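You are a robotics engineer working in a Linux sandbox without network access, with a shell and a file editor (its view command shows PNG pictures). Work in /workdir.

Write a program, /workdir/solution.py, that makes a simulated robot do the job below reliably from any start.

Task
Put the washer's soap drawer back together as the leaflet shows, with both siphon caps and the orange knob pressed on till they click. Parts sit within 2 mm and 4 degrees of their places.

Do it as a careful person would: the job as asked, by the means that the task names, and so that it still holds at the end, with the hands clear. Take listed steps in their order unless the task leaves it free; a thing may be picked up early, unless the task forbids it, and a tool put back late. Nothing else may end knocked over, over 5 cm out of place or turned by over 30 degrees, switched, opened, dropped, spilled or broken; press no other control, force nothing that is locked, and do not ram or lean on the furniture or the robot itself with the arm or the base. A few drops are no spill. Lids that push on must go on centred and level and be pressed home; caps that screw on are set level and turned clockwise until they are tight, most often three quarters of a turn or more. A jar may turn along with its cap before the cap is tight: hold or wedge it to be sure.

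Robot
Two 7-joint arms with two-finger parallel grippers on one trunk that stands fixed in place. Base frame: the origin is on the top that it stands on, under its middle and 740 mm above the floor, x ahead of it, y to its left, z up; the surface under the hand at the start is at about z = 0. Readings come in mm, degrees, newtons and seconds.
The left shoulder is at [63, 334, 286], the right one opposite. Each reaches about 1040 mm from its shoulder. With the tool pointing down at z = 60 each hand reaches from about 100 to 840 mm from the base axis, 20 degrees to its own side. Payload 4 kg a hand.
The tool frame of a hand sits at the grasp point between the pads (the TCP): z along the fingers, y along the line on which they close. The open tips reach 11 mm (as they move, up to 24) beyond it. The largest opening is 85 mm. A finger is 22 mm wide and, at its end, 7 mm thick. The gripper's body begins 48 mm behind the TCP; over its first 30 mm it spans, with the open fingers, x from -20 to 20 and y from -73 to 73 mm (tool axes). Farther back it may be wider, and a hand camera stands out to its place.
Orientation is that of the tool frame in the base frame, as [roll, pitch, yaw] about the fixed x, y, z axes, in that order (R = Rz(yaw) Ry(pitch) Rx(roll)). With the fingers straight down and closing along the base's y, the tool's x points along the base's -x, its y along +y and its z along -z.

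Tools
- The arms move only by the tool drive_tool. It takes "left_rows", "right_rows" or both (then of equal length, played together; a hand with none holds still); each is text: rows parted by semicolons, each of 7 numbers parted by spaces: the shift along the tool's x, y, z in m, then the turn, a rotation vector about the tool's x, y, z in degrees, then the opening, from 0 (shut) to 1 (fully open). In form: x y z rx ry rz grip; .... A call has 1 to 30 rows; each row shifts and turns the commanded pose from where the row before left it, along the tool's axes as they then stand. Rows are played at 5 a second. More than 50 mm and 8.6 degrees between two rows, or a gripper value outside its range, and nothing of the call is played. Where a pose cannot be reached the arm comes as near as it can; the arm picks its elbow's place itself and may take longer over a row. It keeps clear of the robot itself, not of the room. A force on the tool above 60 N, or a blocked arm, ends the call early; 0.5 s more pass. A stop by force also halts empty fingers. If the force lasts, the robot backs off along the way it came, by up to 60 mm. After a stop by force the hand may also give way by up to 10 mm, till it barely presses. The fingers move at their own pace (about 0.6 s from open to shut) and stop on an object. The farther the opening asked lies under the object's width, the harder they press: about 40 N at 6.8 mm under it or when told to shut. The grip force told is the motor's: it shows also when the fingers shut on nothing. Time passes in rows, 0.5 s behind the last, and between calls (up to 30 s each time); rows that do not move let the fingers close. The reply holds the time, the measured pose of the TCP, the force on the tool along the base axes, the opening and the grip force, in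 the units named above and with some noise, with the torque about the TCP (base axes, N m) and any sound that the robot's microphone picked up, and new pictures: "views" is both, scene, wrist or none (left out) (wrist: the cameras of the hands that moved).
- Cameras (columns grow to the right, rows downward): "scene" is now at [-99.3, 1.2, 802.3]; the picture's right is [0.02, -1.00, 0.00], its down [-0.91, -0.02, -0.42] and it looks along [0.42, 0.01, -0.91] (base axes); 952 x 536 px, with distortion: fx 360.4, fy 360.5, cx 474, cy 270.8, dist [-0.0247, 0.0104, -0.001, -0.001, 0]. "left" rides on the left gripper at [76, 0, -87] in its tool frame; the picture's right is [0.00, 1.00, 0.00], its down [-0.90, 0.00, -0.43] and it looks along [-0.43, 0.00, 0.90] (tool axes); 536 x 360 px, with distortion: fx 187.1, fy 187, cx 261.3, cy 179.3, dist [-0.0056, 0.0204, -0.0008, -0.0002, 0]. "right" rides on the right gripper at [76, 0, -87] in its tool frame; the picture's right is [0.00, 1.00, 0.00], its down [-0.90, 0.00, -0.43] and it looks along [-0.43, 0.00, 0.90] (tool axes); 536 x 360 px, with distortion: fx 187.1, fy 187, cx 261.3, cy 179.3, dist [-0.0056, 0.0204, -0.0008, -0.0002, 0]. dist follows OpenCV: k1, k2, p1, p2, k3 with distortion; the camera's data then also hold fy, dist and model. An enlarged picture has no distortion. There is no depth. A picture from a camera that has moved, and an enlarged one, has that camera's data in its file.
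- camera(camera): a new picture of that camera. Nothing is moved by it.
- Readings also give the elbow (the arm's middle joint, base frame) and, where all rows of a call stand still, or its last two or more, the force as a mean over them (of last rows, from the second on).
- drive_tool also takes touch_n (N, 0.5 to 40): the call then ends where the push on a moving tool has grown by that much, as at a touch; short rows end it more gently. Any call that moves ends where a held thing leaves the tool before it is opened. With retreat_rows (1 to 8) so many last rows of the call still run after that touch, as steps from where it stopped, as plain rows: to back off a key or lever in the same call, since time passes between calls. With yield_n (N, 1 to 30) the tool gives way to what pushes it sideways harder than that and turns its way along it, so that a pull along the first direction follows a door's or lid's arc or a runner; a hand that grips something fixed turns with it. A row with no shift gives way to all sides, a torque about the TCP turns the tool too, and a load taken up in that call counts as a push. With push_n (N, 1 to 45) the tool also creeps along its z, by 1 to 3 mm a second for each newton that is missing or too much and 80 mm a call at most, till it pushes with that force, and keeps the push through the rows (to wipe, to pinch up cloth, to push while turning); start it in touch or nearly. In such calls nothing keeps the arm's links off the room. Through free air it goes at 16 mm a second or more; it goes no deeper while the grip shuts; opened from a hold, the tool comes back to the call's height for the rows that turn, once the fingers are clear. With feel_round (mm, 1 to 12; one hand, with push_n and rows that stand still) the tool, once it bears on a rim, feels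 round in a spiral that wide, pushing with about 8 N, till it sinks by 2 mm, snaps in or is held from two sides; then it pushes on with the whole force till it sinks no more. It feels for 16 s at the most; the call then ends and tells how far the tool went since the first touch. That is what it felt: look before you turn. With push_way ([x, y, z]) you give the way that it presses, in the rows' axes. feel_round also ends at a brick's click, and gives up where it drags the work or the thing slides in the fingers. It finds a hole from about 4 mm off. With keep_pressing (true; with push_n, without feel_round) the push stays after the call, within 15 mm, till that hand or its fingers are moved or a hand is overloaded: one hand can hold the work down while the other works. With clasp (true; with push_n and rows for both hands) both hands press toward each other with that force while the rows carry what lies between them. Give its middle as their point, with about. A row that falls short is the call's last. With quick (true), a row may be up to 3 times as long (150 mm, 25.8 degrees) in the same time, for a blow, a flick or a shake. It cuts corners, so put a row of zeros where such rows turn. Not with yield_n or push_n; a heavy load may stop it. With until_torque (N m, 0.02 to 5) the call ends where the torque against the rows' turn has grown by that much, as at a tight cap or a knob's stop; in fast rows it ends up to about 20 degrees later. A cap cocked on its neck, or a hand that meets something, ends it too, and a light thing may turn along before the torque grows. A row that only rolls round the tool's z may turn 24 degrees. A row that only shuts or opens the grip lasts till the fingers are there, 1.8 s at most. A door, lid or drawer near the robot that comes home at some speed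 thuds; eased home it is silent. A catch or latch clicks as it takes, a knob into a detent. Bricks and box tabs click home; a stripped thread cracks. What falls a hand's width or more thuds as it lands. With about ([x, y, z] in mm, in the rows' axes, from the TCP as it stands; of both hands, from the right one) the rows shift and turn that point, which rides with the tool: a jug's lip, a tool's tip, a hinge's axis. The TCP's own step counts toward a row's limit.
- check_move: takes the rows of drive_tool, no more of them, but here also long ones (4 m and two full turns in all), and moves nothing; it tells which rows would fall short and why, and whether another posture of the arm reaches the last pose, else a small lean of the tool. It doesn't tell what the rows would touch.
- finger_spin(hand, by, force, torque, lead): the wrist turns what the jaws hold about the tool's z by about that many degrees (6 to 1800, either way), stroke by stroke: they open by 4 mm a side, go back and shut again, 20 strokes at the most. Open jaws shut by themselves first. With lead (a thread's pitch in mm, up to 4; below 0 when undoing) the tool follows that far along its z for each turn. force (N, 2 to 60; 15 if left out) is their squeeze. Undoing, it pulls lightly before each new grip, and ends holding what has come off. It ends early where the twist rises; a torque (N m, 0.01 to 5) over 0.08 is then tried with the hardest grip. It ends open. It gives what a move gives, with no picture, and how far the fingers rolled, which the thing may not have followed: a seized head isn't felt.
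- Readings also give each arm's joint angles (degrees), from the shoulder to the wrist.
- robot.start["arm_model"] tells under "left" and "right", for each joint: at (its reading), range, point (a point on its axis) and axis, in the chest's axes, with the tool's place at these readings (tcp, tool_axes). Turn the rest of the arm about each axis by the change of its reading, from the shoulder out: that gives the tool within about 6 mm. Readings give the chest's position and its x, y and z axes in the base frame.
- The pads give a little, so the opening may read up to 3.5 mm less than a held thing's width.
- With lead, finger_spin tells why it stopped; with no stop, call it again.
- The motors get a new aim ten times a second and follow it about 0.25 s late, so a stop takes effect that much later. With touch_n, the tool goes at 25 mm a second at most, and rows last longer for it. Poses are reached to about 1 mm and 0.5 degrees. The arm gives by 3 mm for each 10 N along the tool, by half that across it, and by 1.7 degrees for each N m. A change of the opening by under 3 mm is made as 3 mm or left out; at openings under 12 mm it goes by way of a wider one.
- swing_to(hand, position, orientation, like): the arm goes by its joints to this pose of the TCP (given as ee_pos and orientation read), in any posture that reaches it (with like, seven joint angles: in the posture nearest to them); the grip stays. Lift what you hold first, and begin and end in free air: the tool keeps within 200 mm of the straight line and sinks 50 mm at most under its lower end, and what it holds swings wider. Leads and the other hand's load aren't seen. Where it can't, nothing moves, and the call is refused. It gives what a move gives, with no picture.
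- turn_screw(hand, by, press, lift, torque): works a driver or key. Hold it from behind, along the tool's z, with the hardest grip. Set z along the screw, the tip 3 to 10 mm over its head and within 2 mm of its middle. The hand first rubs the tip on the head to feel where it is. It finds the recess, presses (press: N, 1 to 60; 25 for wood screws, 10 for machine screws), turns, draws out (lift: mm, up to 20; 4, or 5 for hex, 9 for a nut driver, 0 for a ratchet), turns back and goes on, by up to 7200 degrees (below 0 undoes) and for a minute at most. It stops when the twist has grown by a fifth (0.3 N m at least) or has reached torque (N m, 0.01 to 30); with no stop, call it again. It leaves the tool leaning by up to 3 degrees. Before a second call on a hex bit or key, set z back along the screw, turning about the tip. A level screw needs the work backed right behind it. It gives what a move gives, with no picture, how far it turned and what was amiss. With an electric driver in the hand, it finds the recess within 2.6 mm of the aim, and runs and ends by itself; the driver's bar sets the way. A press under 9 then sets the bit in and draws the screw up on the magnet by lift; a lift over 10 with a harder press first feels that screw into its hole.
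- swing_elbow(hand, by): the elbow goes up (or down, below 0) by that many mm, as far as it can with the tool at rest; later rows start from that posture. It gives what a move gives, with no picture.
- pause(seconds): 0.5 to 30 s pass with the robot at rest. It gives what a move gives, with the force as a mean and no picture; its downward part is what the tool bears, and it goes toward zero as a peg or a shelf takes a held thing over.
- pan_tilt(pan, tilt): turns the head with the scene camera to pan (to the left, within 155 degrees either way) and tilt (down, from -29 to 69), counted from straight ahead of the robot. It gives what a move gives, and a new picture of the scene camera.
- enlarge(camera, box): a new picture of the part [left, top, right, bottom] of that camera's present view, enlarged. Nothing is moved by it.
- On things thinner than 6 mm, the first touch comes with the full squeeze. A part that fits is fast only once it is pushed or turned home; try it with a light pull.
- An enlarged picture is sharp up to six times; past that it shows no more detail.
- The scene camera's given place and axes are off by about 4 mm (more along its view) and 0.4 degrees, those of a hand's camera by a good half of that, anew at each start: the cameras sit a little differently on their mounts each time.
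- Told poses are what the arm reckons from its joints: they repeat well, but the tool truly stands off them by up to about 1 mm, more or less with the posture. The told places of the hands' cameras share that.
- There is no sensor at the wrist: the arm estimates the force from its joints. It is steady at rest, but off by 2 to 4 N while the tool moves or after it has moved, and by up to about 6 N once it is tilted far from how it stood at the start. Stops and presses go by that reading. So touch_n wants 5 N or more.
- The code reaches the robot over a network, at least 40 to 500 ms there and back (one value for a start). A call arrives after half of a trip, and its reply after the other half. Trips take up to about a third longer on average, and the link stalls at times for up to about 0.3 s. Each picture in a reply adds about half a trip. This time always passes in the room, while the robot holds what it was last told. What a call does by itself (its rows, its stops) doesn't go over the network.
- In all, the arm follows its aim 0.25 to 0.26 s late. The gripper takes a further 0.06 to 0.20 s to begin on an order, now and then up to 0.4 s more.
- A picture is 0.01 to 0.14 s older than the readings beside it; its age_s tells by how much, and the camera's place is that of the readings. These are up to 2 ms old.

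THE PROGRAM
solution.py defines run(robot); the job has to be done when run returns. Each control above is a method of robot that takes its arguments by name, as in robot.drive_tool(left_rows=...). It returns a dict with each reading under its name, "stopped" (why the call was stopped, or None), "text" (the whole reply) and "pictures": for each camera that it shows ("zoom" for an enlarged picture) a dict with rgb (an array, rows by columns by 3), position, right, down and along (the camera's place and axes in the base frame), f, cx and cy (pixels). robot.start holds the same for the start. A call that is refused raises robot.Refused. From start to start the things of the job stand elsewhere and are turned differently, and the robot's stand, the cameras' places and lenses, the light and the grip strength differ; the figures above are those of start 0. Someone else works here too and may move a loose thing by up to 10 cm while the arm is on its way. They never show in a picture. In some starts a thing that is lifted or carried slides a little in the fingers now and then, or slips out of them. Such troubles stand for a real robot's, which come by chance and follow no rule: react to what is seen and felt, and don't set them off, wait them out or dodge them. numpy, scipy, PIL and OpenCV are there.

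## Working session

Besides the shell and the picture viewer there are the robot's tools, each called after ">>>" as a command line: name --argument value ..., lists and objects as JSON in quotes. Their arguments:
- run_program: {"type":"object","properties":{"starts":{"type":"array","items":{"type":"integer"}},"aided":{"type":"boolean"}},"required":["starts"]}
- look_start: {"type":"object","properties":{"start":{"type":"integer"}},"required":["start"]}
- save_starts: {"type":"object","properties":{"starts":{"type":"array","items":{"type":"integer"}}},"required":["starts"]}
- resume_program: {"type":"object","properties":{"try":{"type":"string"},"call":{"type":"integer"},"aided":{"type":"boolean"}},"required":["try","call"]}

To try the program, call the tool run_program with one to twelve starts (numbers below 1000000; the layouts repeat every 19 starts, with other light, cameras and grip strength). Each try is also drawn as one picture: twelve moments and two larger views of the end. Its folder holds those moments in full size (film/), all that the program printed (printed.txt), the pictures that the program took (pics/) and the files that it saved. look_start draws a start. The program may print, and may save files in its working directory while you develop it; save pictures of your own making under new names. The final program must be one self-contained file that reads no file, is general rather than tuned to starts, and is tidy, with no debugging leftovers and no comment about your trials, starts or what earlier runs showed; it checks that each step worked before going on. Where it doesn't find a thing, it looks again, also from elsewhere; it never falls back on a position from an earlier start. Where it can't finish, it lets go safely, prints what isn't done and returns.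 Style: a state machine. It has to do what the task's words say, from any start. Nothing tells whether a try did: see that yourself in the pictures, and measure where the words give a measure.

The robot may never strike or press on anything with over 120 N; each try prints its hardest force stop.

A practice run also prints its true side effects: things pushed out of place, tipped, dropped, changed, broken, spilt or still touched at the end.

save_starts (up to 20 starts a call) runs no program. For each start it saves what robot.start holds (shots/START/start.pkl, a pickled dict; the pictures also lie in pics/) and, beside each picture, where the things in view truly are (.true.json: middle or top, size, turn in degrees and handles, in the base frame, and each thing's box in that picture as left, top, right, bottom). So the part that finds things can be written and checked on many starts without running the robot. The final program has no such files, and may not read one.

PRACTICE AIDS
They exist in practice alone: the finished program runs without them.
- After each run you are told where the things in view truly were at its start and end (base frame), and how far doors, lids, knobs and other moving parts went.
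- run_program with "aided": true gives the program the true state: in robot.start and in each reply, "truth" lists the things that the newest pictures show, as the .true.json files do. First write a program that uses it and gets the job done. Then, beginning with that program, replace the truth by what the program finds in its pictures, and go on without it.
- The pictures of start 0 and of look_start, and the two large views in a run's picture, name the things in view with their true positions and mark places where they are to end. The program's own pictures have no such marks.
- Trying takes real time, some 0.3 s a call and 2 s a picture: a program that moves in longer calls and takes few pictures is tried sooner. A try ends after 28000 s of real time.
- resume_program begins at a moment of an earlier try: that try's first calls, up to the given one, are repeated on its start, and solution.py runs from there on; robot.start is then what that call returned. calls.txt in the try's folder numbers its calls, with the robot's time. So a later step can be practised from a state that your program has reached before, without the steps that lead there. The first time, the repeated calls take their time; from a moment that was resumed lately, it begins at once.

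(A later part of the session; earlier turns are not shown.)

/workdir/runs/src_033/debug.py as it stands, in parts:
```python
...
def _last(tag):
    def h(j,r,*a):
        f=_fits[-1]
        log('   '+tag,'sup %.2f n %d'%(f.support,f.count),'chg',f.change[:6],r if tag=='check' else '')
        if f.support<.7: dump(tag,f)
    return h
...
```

View /workdir/fa.png

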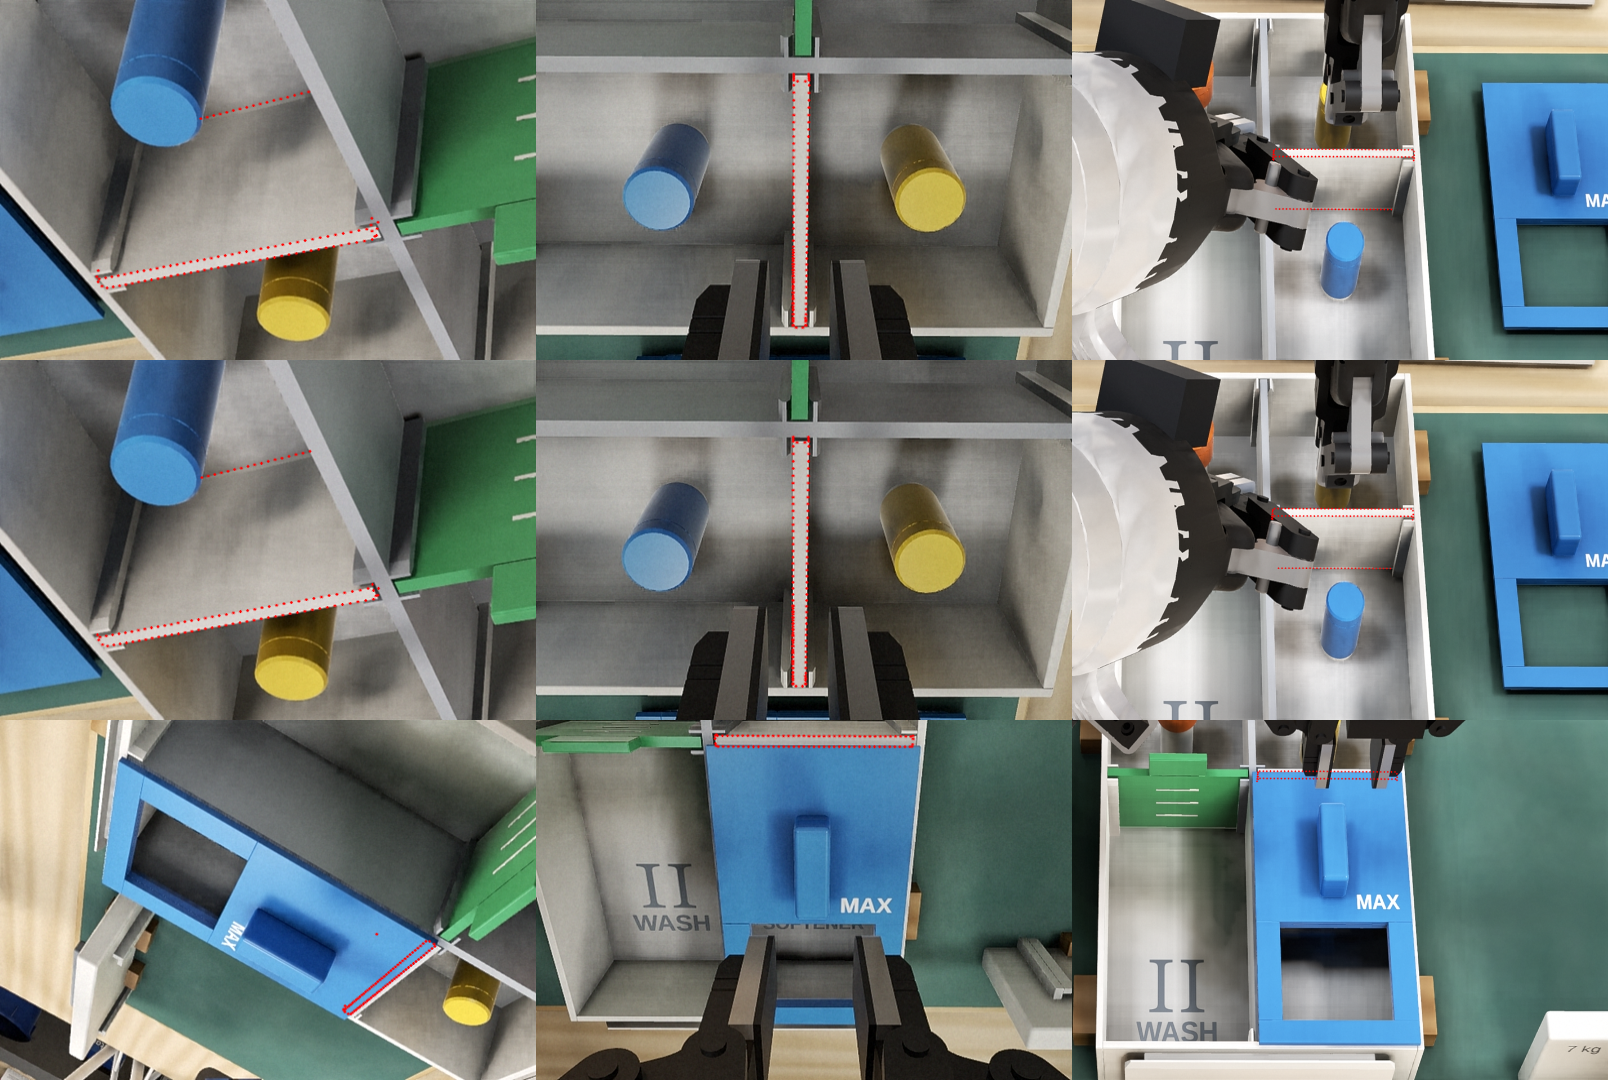

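```bash
cd /workdir && cat > seq.py <<'EOF'
import sys,itertools
L=[l.split() for l in open(f'runs/{sys.argv[1]}/calls.txt') if l[0].isdigit()]
a,b=int(sys.argv[2]),int(sys.argv[3])
out=[]
for k,g in itertools.groupby([l for l in L if a<=int(l[0])<=b],key=lambda l:l[3]):
    g=list(g);out.append(f"{g[0][0]}:{k[:5]}x{len(g)}@{g[0][1]}")
print(' '.join(out))
EOF
python3 seq.py 033_start1000 1 140; echo; python3 seq.py 033_start1000 430 700; head -5 runs/033_start1000/calls.txt; cat runs/033_start1000/pics/536_zoom.json
```

```text
1:swingx4@4.6 5:pan_tx1@18.8 6:enlarx1@19.2 7:swingx2@22.8 9:enlarx1@25.8 10:swingx1@28.1 11:enlarx1@28.3 12:swingx1@30.4 13:enlarx1@30.5 14:swingx2@34.8 16:enlarx1@38.4 17:swingx1@40.4 18:enlarx1@40.6 19:swingx1@42.9 20:enlarx1@43.1 21:swingx1@48.5 22:enlarx3@48.6 25:swingx1@60.4 26:enlarx2@60.6 28:swingx2@63.5 30:enlarx2@65.9 32:swingx1@71.8 33:enlarx4@72.0 37:swingx2@76.5 39:enlarx1@79.7 40:swingx3@83.4 43:enlarx1@89.9 44:swingx1@92.8 45:enlarx1@93.0 46:drivex1@107.6 47:swingx1@113.6 48:enlarx1@113.7 49:drivex1@116.3 50:enlarx1@116.5 51:drivex4@120.1 55:swingx2@130.5 57:enlarx1@137.2 58:drivex1@138.8 59:swingx1@142.3 60:enlarx2@142.5 62:swingx1@148.2 63:enlarx1@148.9 64:drivex1@149.9 65:swingx1@153.4 66:enlarx2@153.6 68:drivex1@158.1 69:enlarx1@158.3 70:drivex6@159.3 76:swingx3@171.9 79:drivex1@180.9 80:swingx1@184.5 81:drivex1@185.4 82:enlarx6@185.6 88:drivex3@191.1 91:enlarx6@193.0 97:drivex15@195.8 112:enlarx6@222.4 118:swingx3@227.2 121:enlarx2@233.4 123:swingx1@243.5 124:enlarx1@243.6 125:swingx2@246.6 127:enlarx1@249.4 128:swingx1@254.1 129:enlarx4@254.3 133:swingx1@260.1 134:enlarx1@260.3 135:swingx1@263.4 136:enlarx1@263.6 137:swingx1@267.2 138:enlarx1@267.4 139:drivex1@278.0 140:swingx1@282.5

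430:enlarx4@786.1 434:swingx2@790.3 436:enlarx2@794.0 438:swingx1@799.7 439:enlarx1@799.9 440:swingx3@803.1 443:enlarx1@809.3 444:drivex1@811.9 445:swingx1@815.4 446:enlarx1@815.6 447:drivex1@818.3 448:enlarx1@818.5 449:drivex7@819.5 456:swingx1@833.7 457:drivex1@835.6 458:swingx4@840.0 462:drivex1@846.5 463:enlarx6@846.7 469:drivex6@851.9 475:enlarx6@856.5 481:drivex7@861.0 488:enlarx6@877.1 494:drivex1@880.3 495:swingx6@882.9 501:enlarx5@897.6 506:swingx2@903.8 508:enlarx1@906.5 509:swingx4@909.5 513:enlarx1@917.2 514:swingx3@920.6 517:enlarx2@926.4 519:swingx1@939.5 520:enlarx1@939.7 521:swingx1@943.5 522:enlarx1@943.7 523:swingx1@946.9 524:enlarx1@947.1 525:drivex1@961.0 526:swingx1@963.7 527:enlarx1@963.9 528:drivex1@966.5 529:enlarx1@966.7 530:drivex5@967.7 535:swingx1@978.0 536:drivex1@979.8 537:swingx4@984.2 541:drivex1@990.8 542:enlarx6@991.0 548:drivex3@996.2 551:enlarx6@998.1 557:drivex8@1002.5 565:enlarx6@1019.5 571:drivex1@1022.6 572:swingx6@1025.2 578:enlarx5@1039.8 583:swingx2@1046.9 585:enlarx1@1050.3 586:swingx4@1054.1 590:enlarx1@1062.2 591:swingx3@1065.5 594:enlarx2@1071.2 596:swingx1@1084.1 597:enlarx1@1084.3 598:swingx3@1088.7 601:enlarx1@1094.0 602:swingx3@1097.2 605:enlarx7@1102.4 612:swingx1@1116.7 613:enlarx2@1116.9 615:swingx1@1122.7 616:enlarx1@1122.9 617:swingx2@1125.6 619:enlarx1@1127.9 620:swingx1@1131.6 621:enlarx4@1131.8 625:swingx2@1136.3 627:enlarx1@1139.6 628:swingx3@1143.2 631:enlarx1@1149.6 632:swingx1@1153.2 633:enlarx1@1153.4 634:drivex1@1164.3 635:swingx1@1167.2 636:enlarx1@1167.5 637:drivex1@1170.1 638:enlarx1@1170.2 639:drivex6@1171.3 645:swingx1@1183.6 646:drivex1@1185.4 647:swingx1@1190.8 648:drivex1@1191.7 649:enlarx6@1191.9 655:drivex6@1195.6 661:enlarx6@1200.1 667:drivex7@1202.7 674:enlarx6@1213.5 680:swingx2@1220.3 682:enlarx2@1224.0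 684:swingx1@1228.6 685:enlarx1@1228.8 686:swingx2@1232.2 688:enlarx1@1235.5 689:swingx2@1239.9 691:enlarx4@1243.5 695:swingx2@1248.5 697:enlarx1@1252.5 698:swingx1@1255.5 699:enlarx1@1255.7 700:swingx1@1258.3
1 4.6 s swing_to
2 9.0 s swing_to
3 13.2 s swing_to
4 17.4 s swing_to
5 18.8 s pan_tilt
{"position": [163.6, 21.6, 240.2], "right": [0.4209, 0.8966, -0.1372], "down": [0.4267, -0.0623, 0.9023], "along": [0.8005, -0.4383, -0.4088], "f": 221.5, "cx": 267.5, "cy": 209.4, "age_s": 0.017}
```

```bash
cd /workdir && cat src/p7_arm.py
```

```text
# ------------------------------------------------------------------- the arms

class Setback(Exception):
    """A step did not work as planned; the job decides how to go on."""


def link(a, b, half, taper=0.0):
    """A link of a finger, between two pins given as (y, z)."""
    a, b = np.r_[0, a], np.r_[0, b]
    z = unit(b - a)
    return Block((-half, half), (-6.3, 6.3), (-4.5, np.linalg.norm(b - a) + 4.5), top=(taper, 0),
                 T=pose(a, np.stack([X, np.cross(z, X), z], 1)))


@functools.lru_cache(maxsize=None)
def gripper(opening):
    """The hand at this opening, in its tool frame."""
    h, t = opening / 2, tip_reach(opening)
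    bodies = [Block((-20, 20), (-42, 42), (-80, -48), top=(0, 22)), Block((-20, 20), (-42, 42), (-90, -80)),
              Block((-58, -30), (-15, 15), (-110, -80)), Block((20, 102), (-18, 18), (-120, -90)),
              Block((0, 78), (-47, 47), (-190, -142)),
              Round((0, 0), (46, 46), (-310, -142)), Round((0, 0), (38, 38), (-142, -90))]
    crank = np.array([np.interp(opening, (0, 30, 60, 85), v) for v in ((56, 61, 63, 63), (-64, -72, -80, -89))])
    pins = np.array([(13, -80), (h + 7.5, t - 44.5), (h + 26, t - 51), crank, (35, -81)])
    for s in SIDES:
        root, inner, outer, elbow, drive = pins * (s, 1)
        bodies += [Block((-11, 11), (s * h, s * (h + 7)), (t - 37.5, t)),
                   Block((-8, 8), (s * (h + 7), s * (h + 13)), (t - 40, t - 6)),
                   link(root, inner, 19.5, 5), link(inner, outer, 14), link(elbow, outer, 14), link(drive, elbow, 14)]
    return Shape(bodies, spacing=4.0)


def thinned(points, cell):
    """One of the points from each cube of this size."""
    return points[np.unique(np.floor(points / cell), axis=0, return_index=True)[1]]


def rod(a, b, radius):
    z = unit(b - a)
    x = unit(np.cross(z, np.eye(3)[np.argmin(np.abs(z))]))
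    body = Round((0, 0), (radius, radius), (-0.8 * radius, np.linalg.norm(b - a) + 0.8 * radius))
    return Solids.of([body]).moved(pose(a, np.stack([x, np.cross(z, x), z], 1)))


def zyz(R):
    """Both sets of z-y-z angles for each rotation matrix."""
    first = np.degrees(np.stack([np.arctan2(R[:, 1, 2], R[:, 0, 2]), np.arccos(np.clip(R[:, 2, 2], -1, 1)),
                                 np.arctan2(R[:, 2, 1], -R[:, 2, 0])], 1))
    return first, first * (1, -1, 1) + (180, 0, 180)


class Chain:
    """Kinematics of a seven-joint arm with a ball shoulder and a ball wrist."""

    SWIVELS = np.radians(np.arange(-75, 76, 15))
    LEEWAY_WEIGHTS = (0.3, 1, 0.3, 1.5, 0.3, 1, 0.4)
    LINK_RADII = np.array([58, 52, 52, 52, 52, 58, 52, 50, 50, 50])

    def __init__(self, model, chest):
        points, axes = np.array(model["point"], float), unit(model["axis"])
        tool = pose(model["tcp"], np.array(model["tool_axes"]).T)
        for i in reversed(range(7)):
            back = shift(*points[i]) @ turn(axes[i], -model["at"][i]) @ shift(*-points[i])
            points[i + 1:], axes[i + 1:], tool = apply(back, points[i + 1:]), axes[i + 1:] @ back[:3, :3].T, back @ tool
        self.points, self.axes = points + chest, np.round(axes)
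        self.tool = pose(tool[:3, 3] + chest, np.round(tool[:3, :3]))
        self.limits = np.array(model["range"], float)
        self.shoulder = np.r_[self.points[0, :2], self.points[1, 2]]
        self.upper, self.fore, self.hand = np.diff(np.r_[self.points[[1, 3, 5], 2], self.tool[2, 3]])

    def forward(self, postures):
        """The tool's poses, and the centres of balls that fill the links, for rows of joint angles."""
        postures = np.atleast_2d(postures)
        G, joints = np.tile(np.eye(4), (len(postures), 1, 1)), []
        for point, axis, angles in zip(self.points, self.axes, postures.T):
            joints.append(G[:, :3, :3] @ point + G[:, :3, 3])
            rotation = np.tile(np.eye(4), (len(postures), 1, 1))
            rotation[:, :3, :3] = Rotation.from_rotvec(np.outer(angles, axis), degrees=True).as_matrix()
            rotation[:, :3, 3] = point - rotation[:, :3, :3] @ point
            G = G @ rotation
        balls = np.concatenate([np.linspace(joints[1], joints[3], 6), np.linspace(joints[3], joints[5], 5)[1:]])
        return G @ self.tool, balls.swapaxes(0, 1)

    def inverse(self, T):
        """Joint angles for a tool pose, for each swivel of the elbow, and their room to the limits."""
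        line = T[:3, 3] - self.hand * T[:3, 2] - self.shoulder
        span, u = np.linalg.norm(line), unit(line)
        bend = np.arccos(np.clip((span ** 2 - self.upper ** 2 - self.fore ** 2) / (2 * self.upper * self.fore), -1, 1))
        up = unit(Z - u * u[2])
        along = np.clip((span ** 2 + self.upper ** 2 - self.fore ** 2) / (2 * span * self.upper), -1, 1)
        out = np.outer(np.cos(self.SWIVELS), up) + np.outer(np.sin(self.SWIVELS), np.cross(u, up))
        z = along * u + np.sqrt(1 - along ** 2) * out
        x = np.sqrt(1 - along ** 2) * u - along * out
        shoulder = np.stack([x, np.cross(z, x), z], 2)
        wrist = (shoulder @ spin(Y * np.degrees(bend))).swapaxes(1, 2) @ T[:3, :3] @ self.tool[:3, :3].T
        elbow = np.full((len(z), 1), np.degrees(bend))
        postures = np.vstack([np.hstack([a, elbow, b]) for a in zyz(shoulder) for b in zyz(wrist)])
        postures = (postures * self.axes.sum(1) + 180) % 360 - 180
        leeway = np.minimum(postures - self.limits[:, 0], self.limits[:, 1] - postures) * self.LEEWAY_WEIGHTS
        return postures, np.minimum(leeway.min(1), postures[:, 3] - 15)

    def refine(self, posture, T):
        """Corrects a posture from `inverse` for the small sideways offsets of the links."""
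        for _ in range(3):
            tools = self.forward(posture + np.vstack([np.zeros(7), np.eye(7)]) / 10)[0]
            misses = np.c_[tools[:, :3, 3] - T[:3, 3], 5 * spin_vector(tools[:, :3, :3] @ T[:3, :3].T)]
            posture = posture - np.linalg.lstsq(10 * (misses[1:] - misses[0]).T, misses[0], rcond=None)[0]
        return posture


class Arm:
    """One arm: its readings, its camera and its moves.

    `held` is the pose of its `load` in the tool frame. `whim` blurs the costs of
    its postures, so that a step that failed is tried in another way.
    """

    REST = {"left": (-35, 0, 0, 80, 0, 100, 0), "right": (0, 0, 0, 80, 0, 100, 0)}

    def __init__(self, robot, name):
        self.robot, self.name = robot, name
        self.chain = Chain(robot.start["arm_model"][name], np.array(robot.start["chest position"]))
        self.rest = np.array(self.REST[name], float)
        self.load = self.held = None
        self.clicked = self.popped = False
        self.whim, self.random = 0.0, np.random.default_rng(0)
        self.read(robot.start)
        self.asked = 85.0
        self.view = Picture(robot.start["pictures"][name])
        self.camera = invert(self.T) @ self.view.told

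    def read(self, reply):
        self.T = pose(reply[self.name + "_ee_pos"],
                      Rotation.from_euler("xyz", reply[self.name + "_orientation"], degrees=True).as_matrix())
        self.joints = np.array(reply[self.name + "_joint angles"], float)
        self.opening = reply[self.name + "_width"]
        heard = reply["text"].partition("heard:")[2].partition("\n")[0]
        self.clicked |= "snap" in heard or "click" in heard
        self.popped |= "pop" in heard
        if self.load and self.opening < self.asked + 0.8:
            self.load.lose(self.T @ self.held)
            self.load = None
            raise Setback("it slipped out of the fingers")
        if self.load and "left the tool" in str(reply["stopped"]):
            self.fingers(self.asked)
        return reply

    def stands_at(self, posture):
        tools, balls = self.chain.forward([self.joints, posture])
        return np.abs(balls[0] - balls[1]).max() < 10 and max(distance(*tools)) < 3

    def shape(self):
        return gripper(round(max(self.opening, 0)))

    def pedestal(self):
        return rod(self.chain.shoulder * (1, 1, 0), self.chain.shoulder, 66)

    def solids(self, joints=None):
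        """The whole arm as it stands, or in another posture."""
        tools, balls = self.chain.forward(self.joints if joints is None else joints)
        tool = self.T if joints is None else tools[0]
        return (self.shape().solids.moved(tool) + self.pedestal()
                + rod(balls[0, 0], balls[0, 5], 55) + rod(balls[0, 5], balls[0, -1], 50))

    def outline(self):
        """Points on the hand and on what it holds, in the tool frame."""
        points = self.shape().points
        if self.load:
            points = np.vstack([points, apply(self.held, self.load.shape.points)])
        return thinned(points, 14)

    # -- planning

    def link_room(self, postures, obstacles):
        """How far the links keep from the obstacles in each posture."""
        balls = self.chain.forward(postures)[1][:, 1:]
        gaps = obstacles.gaps(balls.reshape(-1, 3), 120).reshape(len(balls), -1)
        return (gaps - Chain.LINK_RADII[1:]).min(1)

    def hand_room(self, postures, points, obstacles):
        """How far the hand keeps from the obstacles and from its own upper arm in each posture."""
        tools, balls = self.chain.forward(postures)
        placed = points @ tools[:, :3, :3].swapaxes(1, 2) + tools[:, None, :3, 3]
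        gaps = (obstacles + self.pedestal()).gaps(placed.reshape(-1, 3), 40).reshape(len(tools), -1)
        own = np.linalg.norm(placed[:, ::3, None] - balls[:, None, :6], axis=3) - Chain.LINK_RADII[:6]
        return np.minimum(gaps.min(1), own.min((1, 2)))

    def posture(self, poses, obstacles, start=None):
        """Cost and joint angles of the best posture for the first pose that can drive on through the others."""
        postures, leeway = self.chain.inverse(poses[0])
        paths = [postures]
        for T in poses[1:]:
            following, more = self.chain.inverse(T)
            leeway = np.where(np.abs(following - paths[-1]).max(1) < 60, np.minimum(leeway, more), -1)
            paths.append(following)
        swivel = np.tile(np.abs(Chain.SWIVELS), 4)
        travel = np.abs(postures - (self.joints if start is None else start))
        wrist_flipped = postures[:, 5] < 0
        costs = travel.max(1) / 120 + travel.sum(1) / 600 + swivel + 6 / np.maximum(leeway, 0.1) + 3 * wrist_flipped
        valid = np.flatnonzero(leeway > 3)
        if not len(valid):
            return np.inf, None
        clear = self.link_room(np.vstack([p[valid] for p in paths]), obstacles).reshape(len(paths), -1).min(0)
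        costs = np.where(clear > 18, costs[valid] + 30 / np.maximum(clear, 1), np.inf)
        pick = np.argmin(costs)
        if not np.isfinite(costs[pick]):
            return np.inf, None
        return costs[pick] + self.whim * self.random.random(), self.chain.refine(postures[valid[pick]], poses[0])

    def route(self, goal, obstacles, detour=0, attempts=400):
        """Postures that lead to the goal by straight, clear joint moves, or None. Each `detour` gives others."""
        points = self.outline()
        ends = np.array([self.joints, goal])
        at_ends = self.hand_room(ends, points, obstacles)
        if at_ends[1] < 3:
            return None
        links, hand = min(15, self.link_room(ends, obstacles).min() - 3), min(22, at_ends.min() - 2)

        def clear(a, b):
            between = np.linspace(a, b, int(np.abs(b - a).max() / 2) + 2)
            return all(self.link_room(postures, obstacles).min() > links
                       and self.hand_room(postures, points, obstacles).min() > hand
                       for postures in (between[2::5], between) if len(postures))

        if not detour and clear(*ends):
            return [goal]
        random = np.random.default_rng(detour)
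        from_start, from_goal = [], []
        for attempt in range(attempts):
            centre = (ends.mean(0), ends[0], ends[1], (ends.mean(0) + self.rest) / 2)[attempt % 4]
            scatter = 6 + 4 * detour + attempt / 10
            via = np.clip(centre + scatter * random.normal(size=7), *(self.chain.limits + (8, -8)).T)
            if self.link_room(via, obstacles)[0] < 25 or self.hand_room(via, points, obstacles)[0] < 35:
                continue
            first, last = clear(ends[0], via), clear(via, goal)
            if first and last:
                return [via, goal]
            if first or last:
                for other in (from_goal if first else from_start)[-2:] if attempt > 60 else ():
                    if clear(via, other):
                        return [via, other, goal] if first else [other, via, goal]
                (from_start if first else from_goal).append(via)
        return None

    # -- moving

    def swing(self, goal, obstacles):
        """Goes to a posture through free air; where the robot refuses a route, it tries others."""
        for attempt in range(3):
            if self.stands_at(goal):
                return
            route = self.route(goal, obstacles, attempt)
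            if route is None:
                break
            if all(self._swing_straight(posture) for posture in route):
                return
        raise Setback(f"the {self.name} arm finds no clear way")

    def _swing_straight(self, goal):
        """Swings the joints evenly, in halves if the move is wide or is refused. Tells whether it got there."""
        tools = self.chain.forward(np.linspace(self.joints, goal, 21))[0]
        places, heights = tools[:, :3, 3], tools[:, 2, 3]
        bow = np.linalg.norm(places - np.linspace(places[0], places[-1], 21), axis=1).max()
        turning = sum(distance(a, b)[1] for a, b in zip(tools, tools[1:]))
        if bow < 140 and turning < 110 and heights.min() > min(heights[0], heights[-1]) - 30:
            try:
                reply = self.robot.swing_to(hand=self.name, position=places[-1].tolist(),
                                            orientation=roll_pitch_yaw(tools[-1]), like=goal.tolist())
            except self.robot.Refused:
                if np.abs(goal - self.joints).max() < 15:
                    return False
            else:
                if self.read(reply)["stopped"]:
                    raise Setback(f"a swing was stopped: {reply['stopped']}")
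                return True
        return self._swing_straight((self.joints + goal) / 2) and self._swing_straight(goal)

    def play(self, rows, **options):
        """Plays rows of shift (mm) and turn at the opening last asked for."""
        for first in range(0, len(rows), 30):
            text = "; ".join(" ".join(f"{v:.6f}" for v in (*np.divide(row[:3], 1000), *row[3:], self.asked / 85))
                             for row in rows[first:first + 30])
            reply = self.read(self.robot.drive_tool(**{self.name + "_rows": text}, **options))
            if reply["stopped"]:
                break
        return reply

    def drive(self, goal, step=12.0, **options):
        """Goes straight to a pose, `step` mm a row. Tells whether nothing stopped it."""
        length, angle = distance(self.T, goal)
        count = int(max(length / step, angle / 4)) + 1
        poses = [blend(self.T, goal, i / count) for i in range(count + 1)]
        steps = [invert(a) @ b for a, b in zip(poses, poses[1:])]
        return not self.play([np.r_[S[:3, 3], spin_vector(S[:3, :3])] for S in steps], **options)["stopped"]

    def trim(self, goal, probes, tolerance=0.5):
        """Nudges the tool till these points of the tool frame lie, seen from above, as they do at the goal."""
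        for _ in range(8):
            misses = apply(self.T, probes) - apply(goal, probes)
            if np.linalg.norm(misses * (1, 1, 0.3), axis=1).max() < tolerance and distance(self.T, goal)[1] < 0.6:
                break
            self.drive(blend(self.T, goal, 0.8) if distance(self.T, goal)[0] < 1.5 else goal, 4)
            tolerance *= 1.07

    def fingers(self, opening):
        self.asked = float(opening)
        self.play([np.zeros(6)])

    def press(self, force):
        self.play([np.zeros(6)] * 6, push_n=force)
```

```bash
cd /workdir && cat > mo.py <<'EOF'
import sys,cv2,numpy as np
d=sys.argv[1];ims=[]
for n in sys.argv[2:]:
    im=cv2.resize(cv2.imread(f'runs/{d}/pics/{int(n):03d}_zoom.png'),(400,268),interpolation=cv2.INTER_AREA)
    cv2.putText(im,n,(5,20),0,.7,(0,0,255),2);ims.append(im)
while len(ims)%4: ims.append(ims[0]*0)
cv2.imwrite('mo.png',np.vstack([np.hstack(ims[k:k+4]) for k in range(0,len(ims),4)]))
EOF
python3 mo.py 033_start1000 550 554 557 562 566 567 570 572 574 577 579 594 632 637 642 646
```

```text
(no output)
```

View /workdir/mo.png

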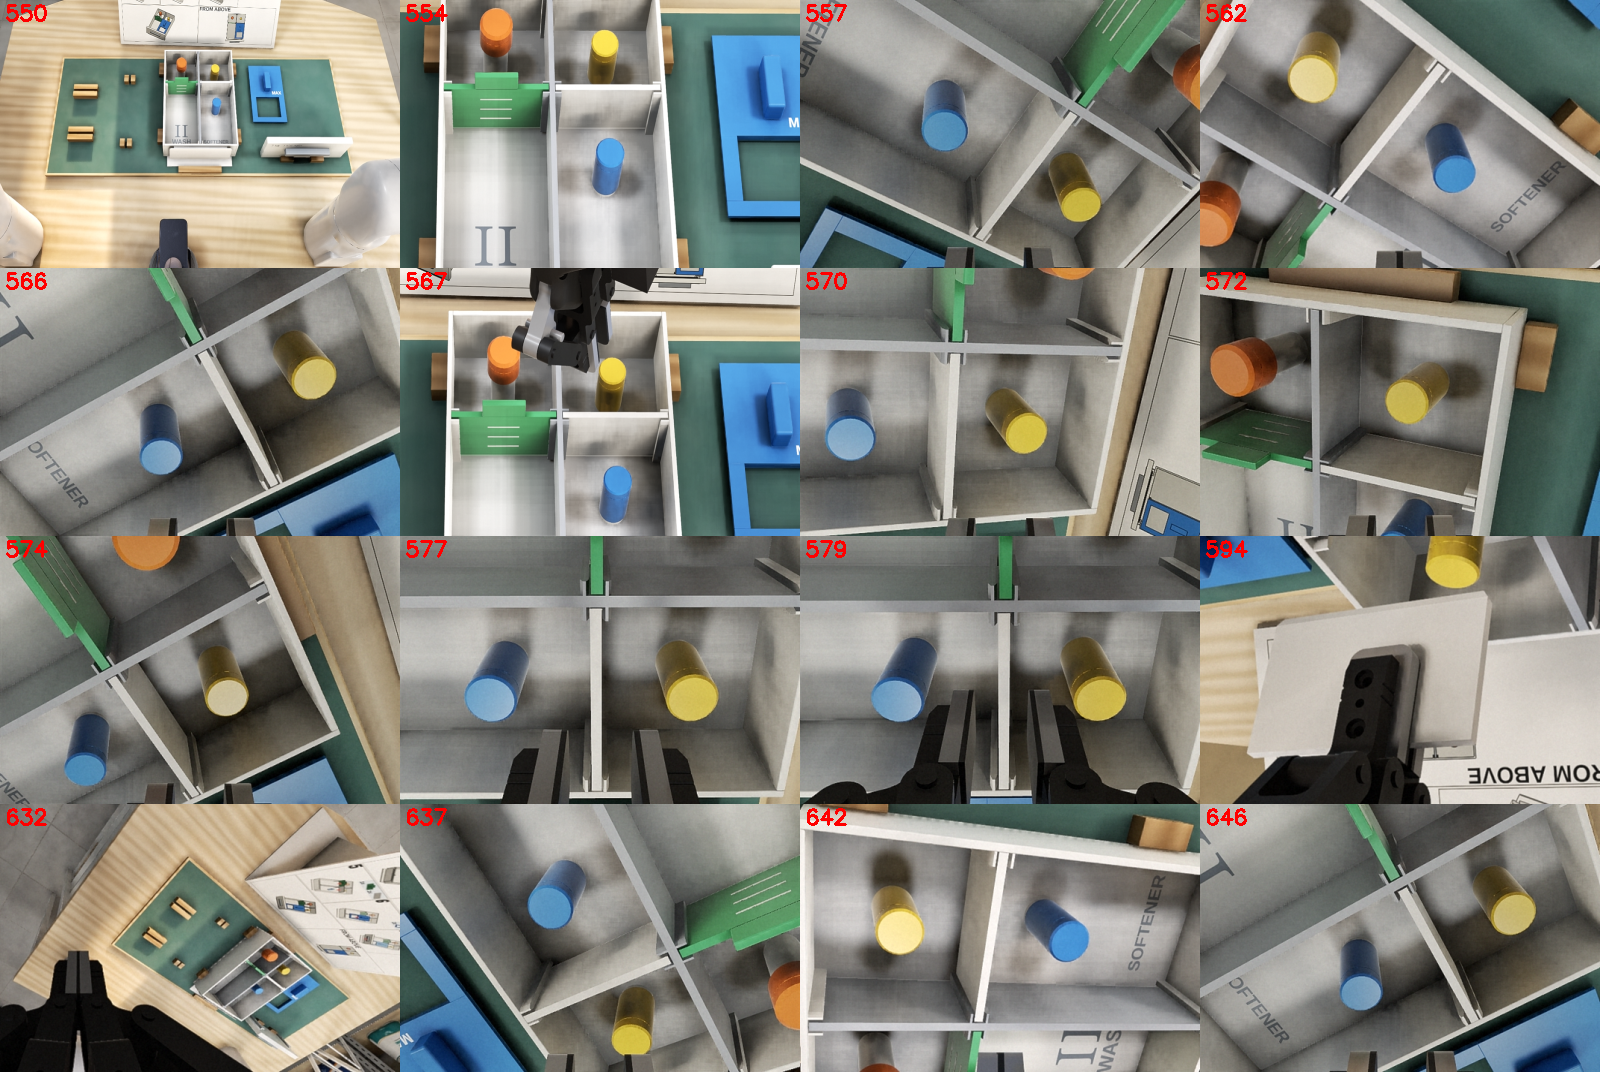

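```bash
cd /workdir && sed -i 's/if f.support<.7: dump(tag,f)/if f.support<.7 or (tag=="check" and not r): dump(tag,f)/' src/debug.py && ./build.sh dev && cat dg.sh
```

```text
  2413  14410 120377 solution.py
#!/bin/bash
cd /workdir
for d in runs/$1_start*; do echo "$(basename $d) refused $(grep -c REFUSED $d/log.txt) backout $(grep -c BACK_OUT $d/log.txt) search $(grep -c ' SEARCH' $d/log.txt) slid $(grep -c SLID $d/log.txt) thud $(grep -c thud $d/log.txt) load $(grep -o 'load sup [0-9.]*' $d/log.txt | sort | head -1 | cut -c10-) check $(grep -o 'check sup [0-9.]*' $d/log.txt | grep -v 0.00| sort | head -1 | cut -c11- | tr '\n' ' ') pre $(grep -o 'pre sup [0-9.]*' $d/log.txt | sort | head -2 | cut -c9- | tr '\n' ' ') meas $(grep 'measure' $d/log.txt | grep -o 'sup [0-9.]*' | sort | head -2 | cut -c5- | tr '\n' ' ')"; done
```

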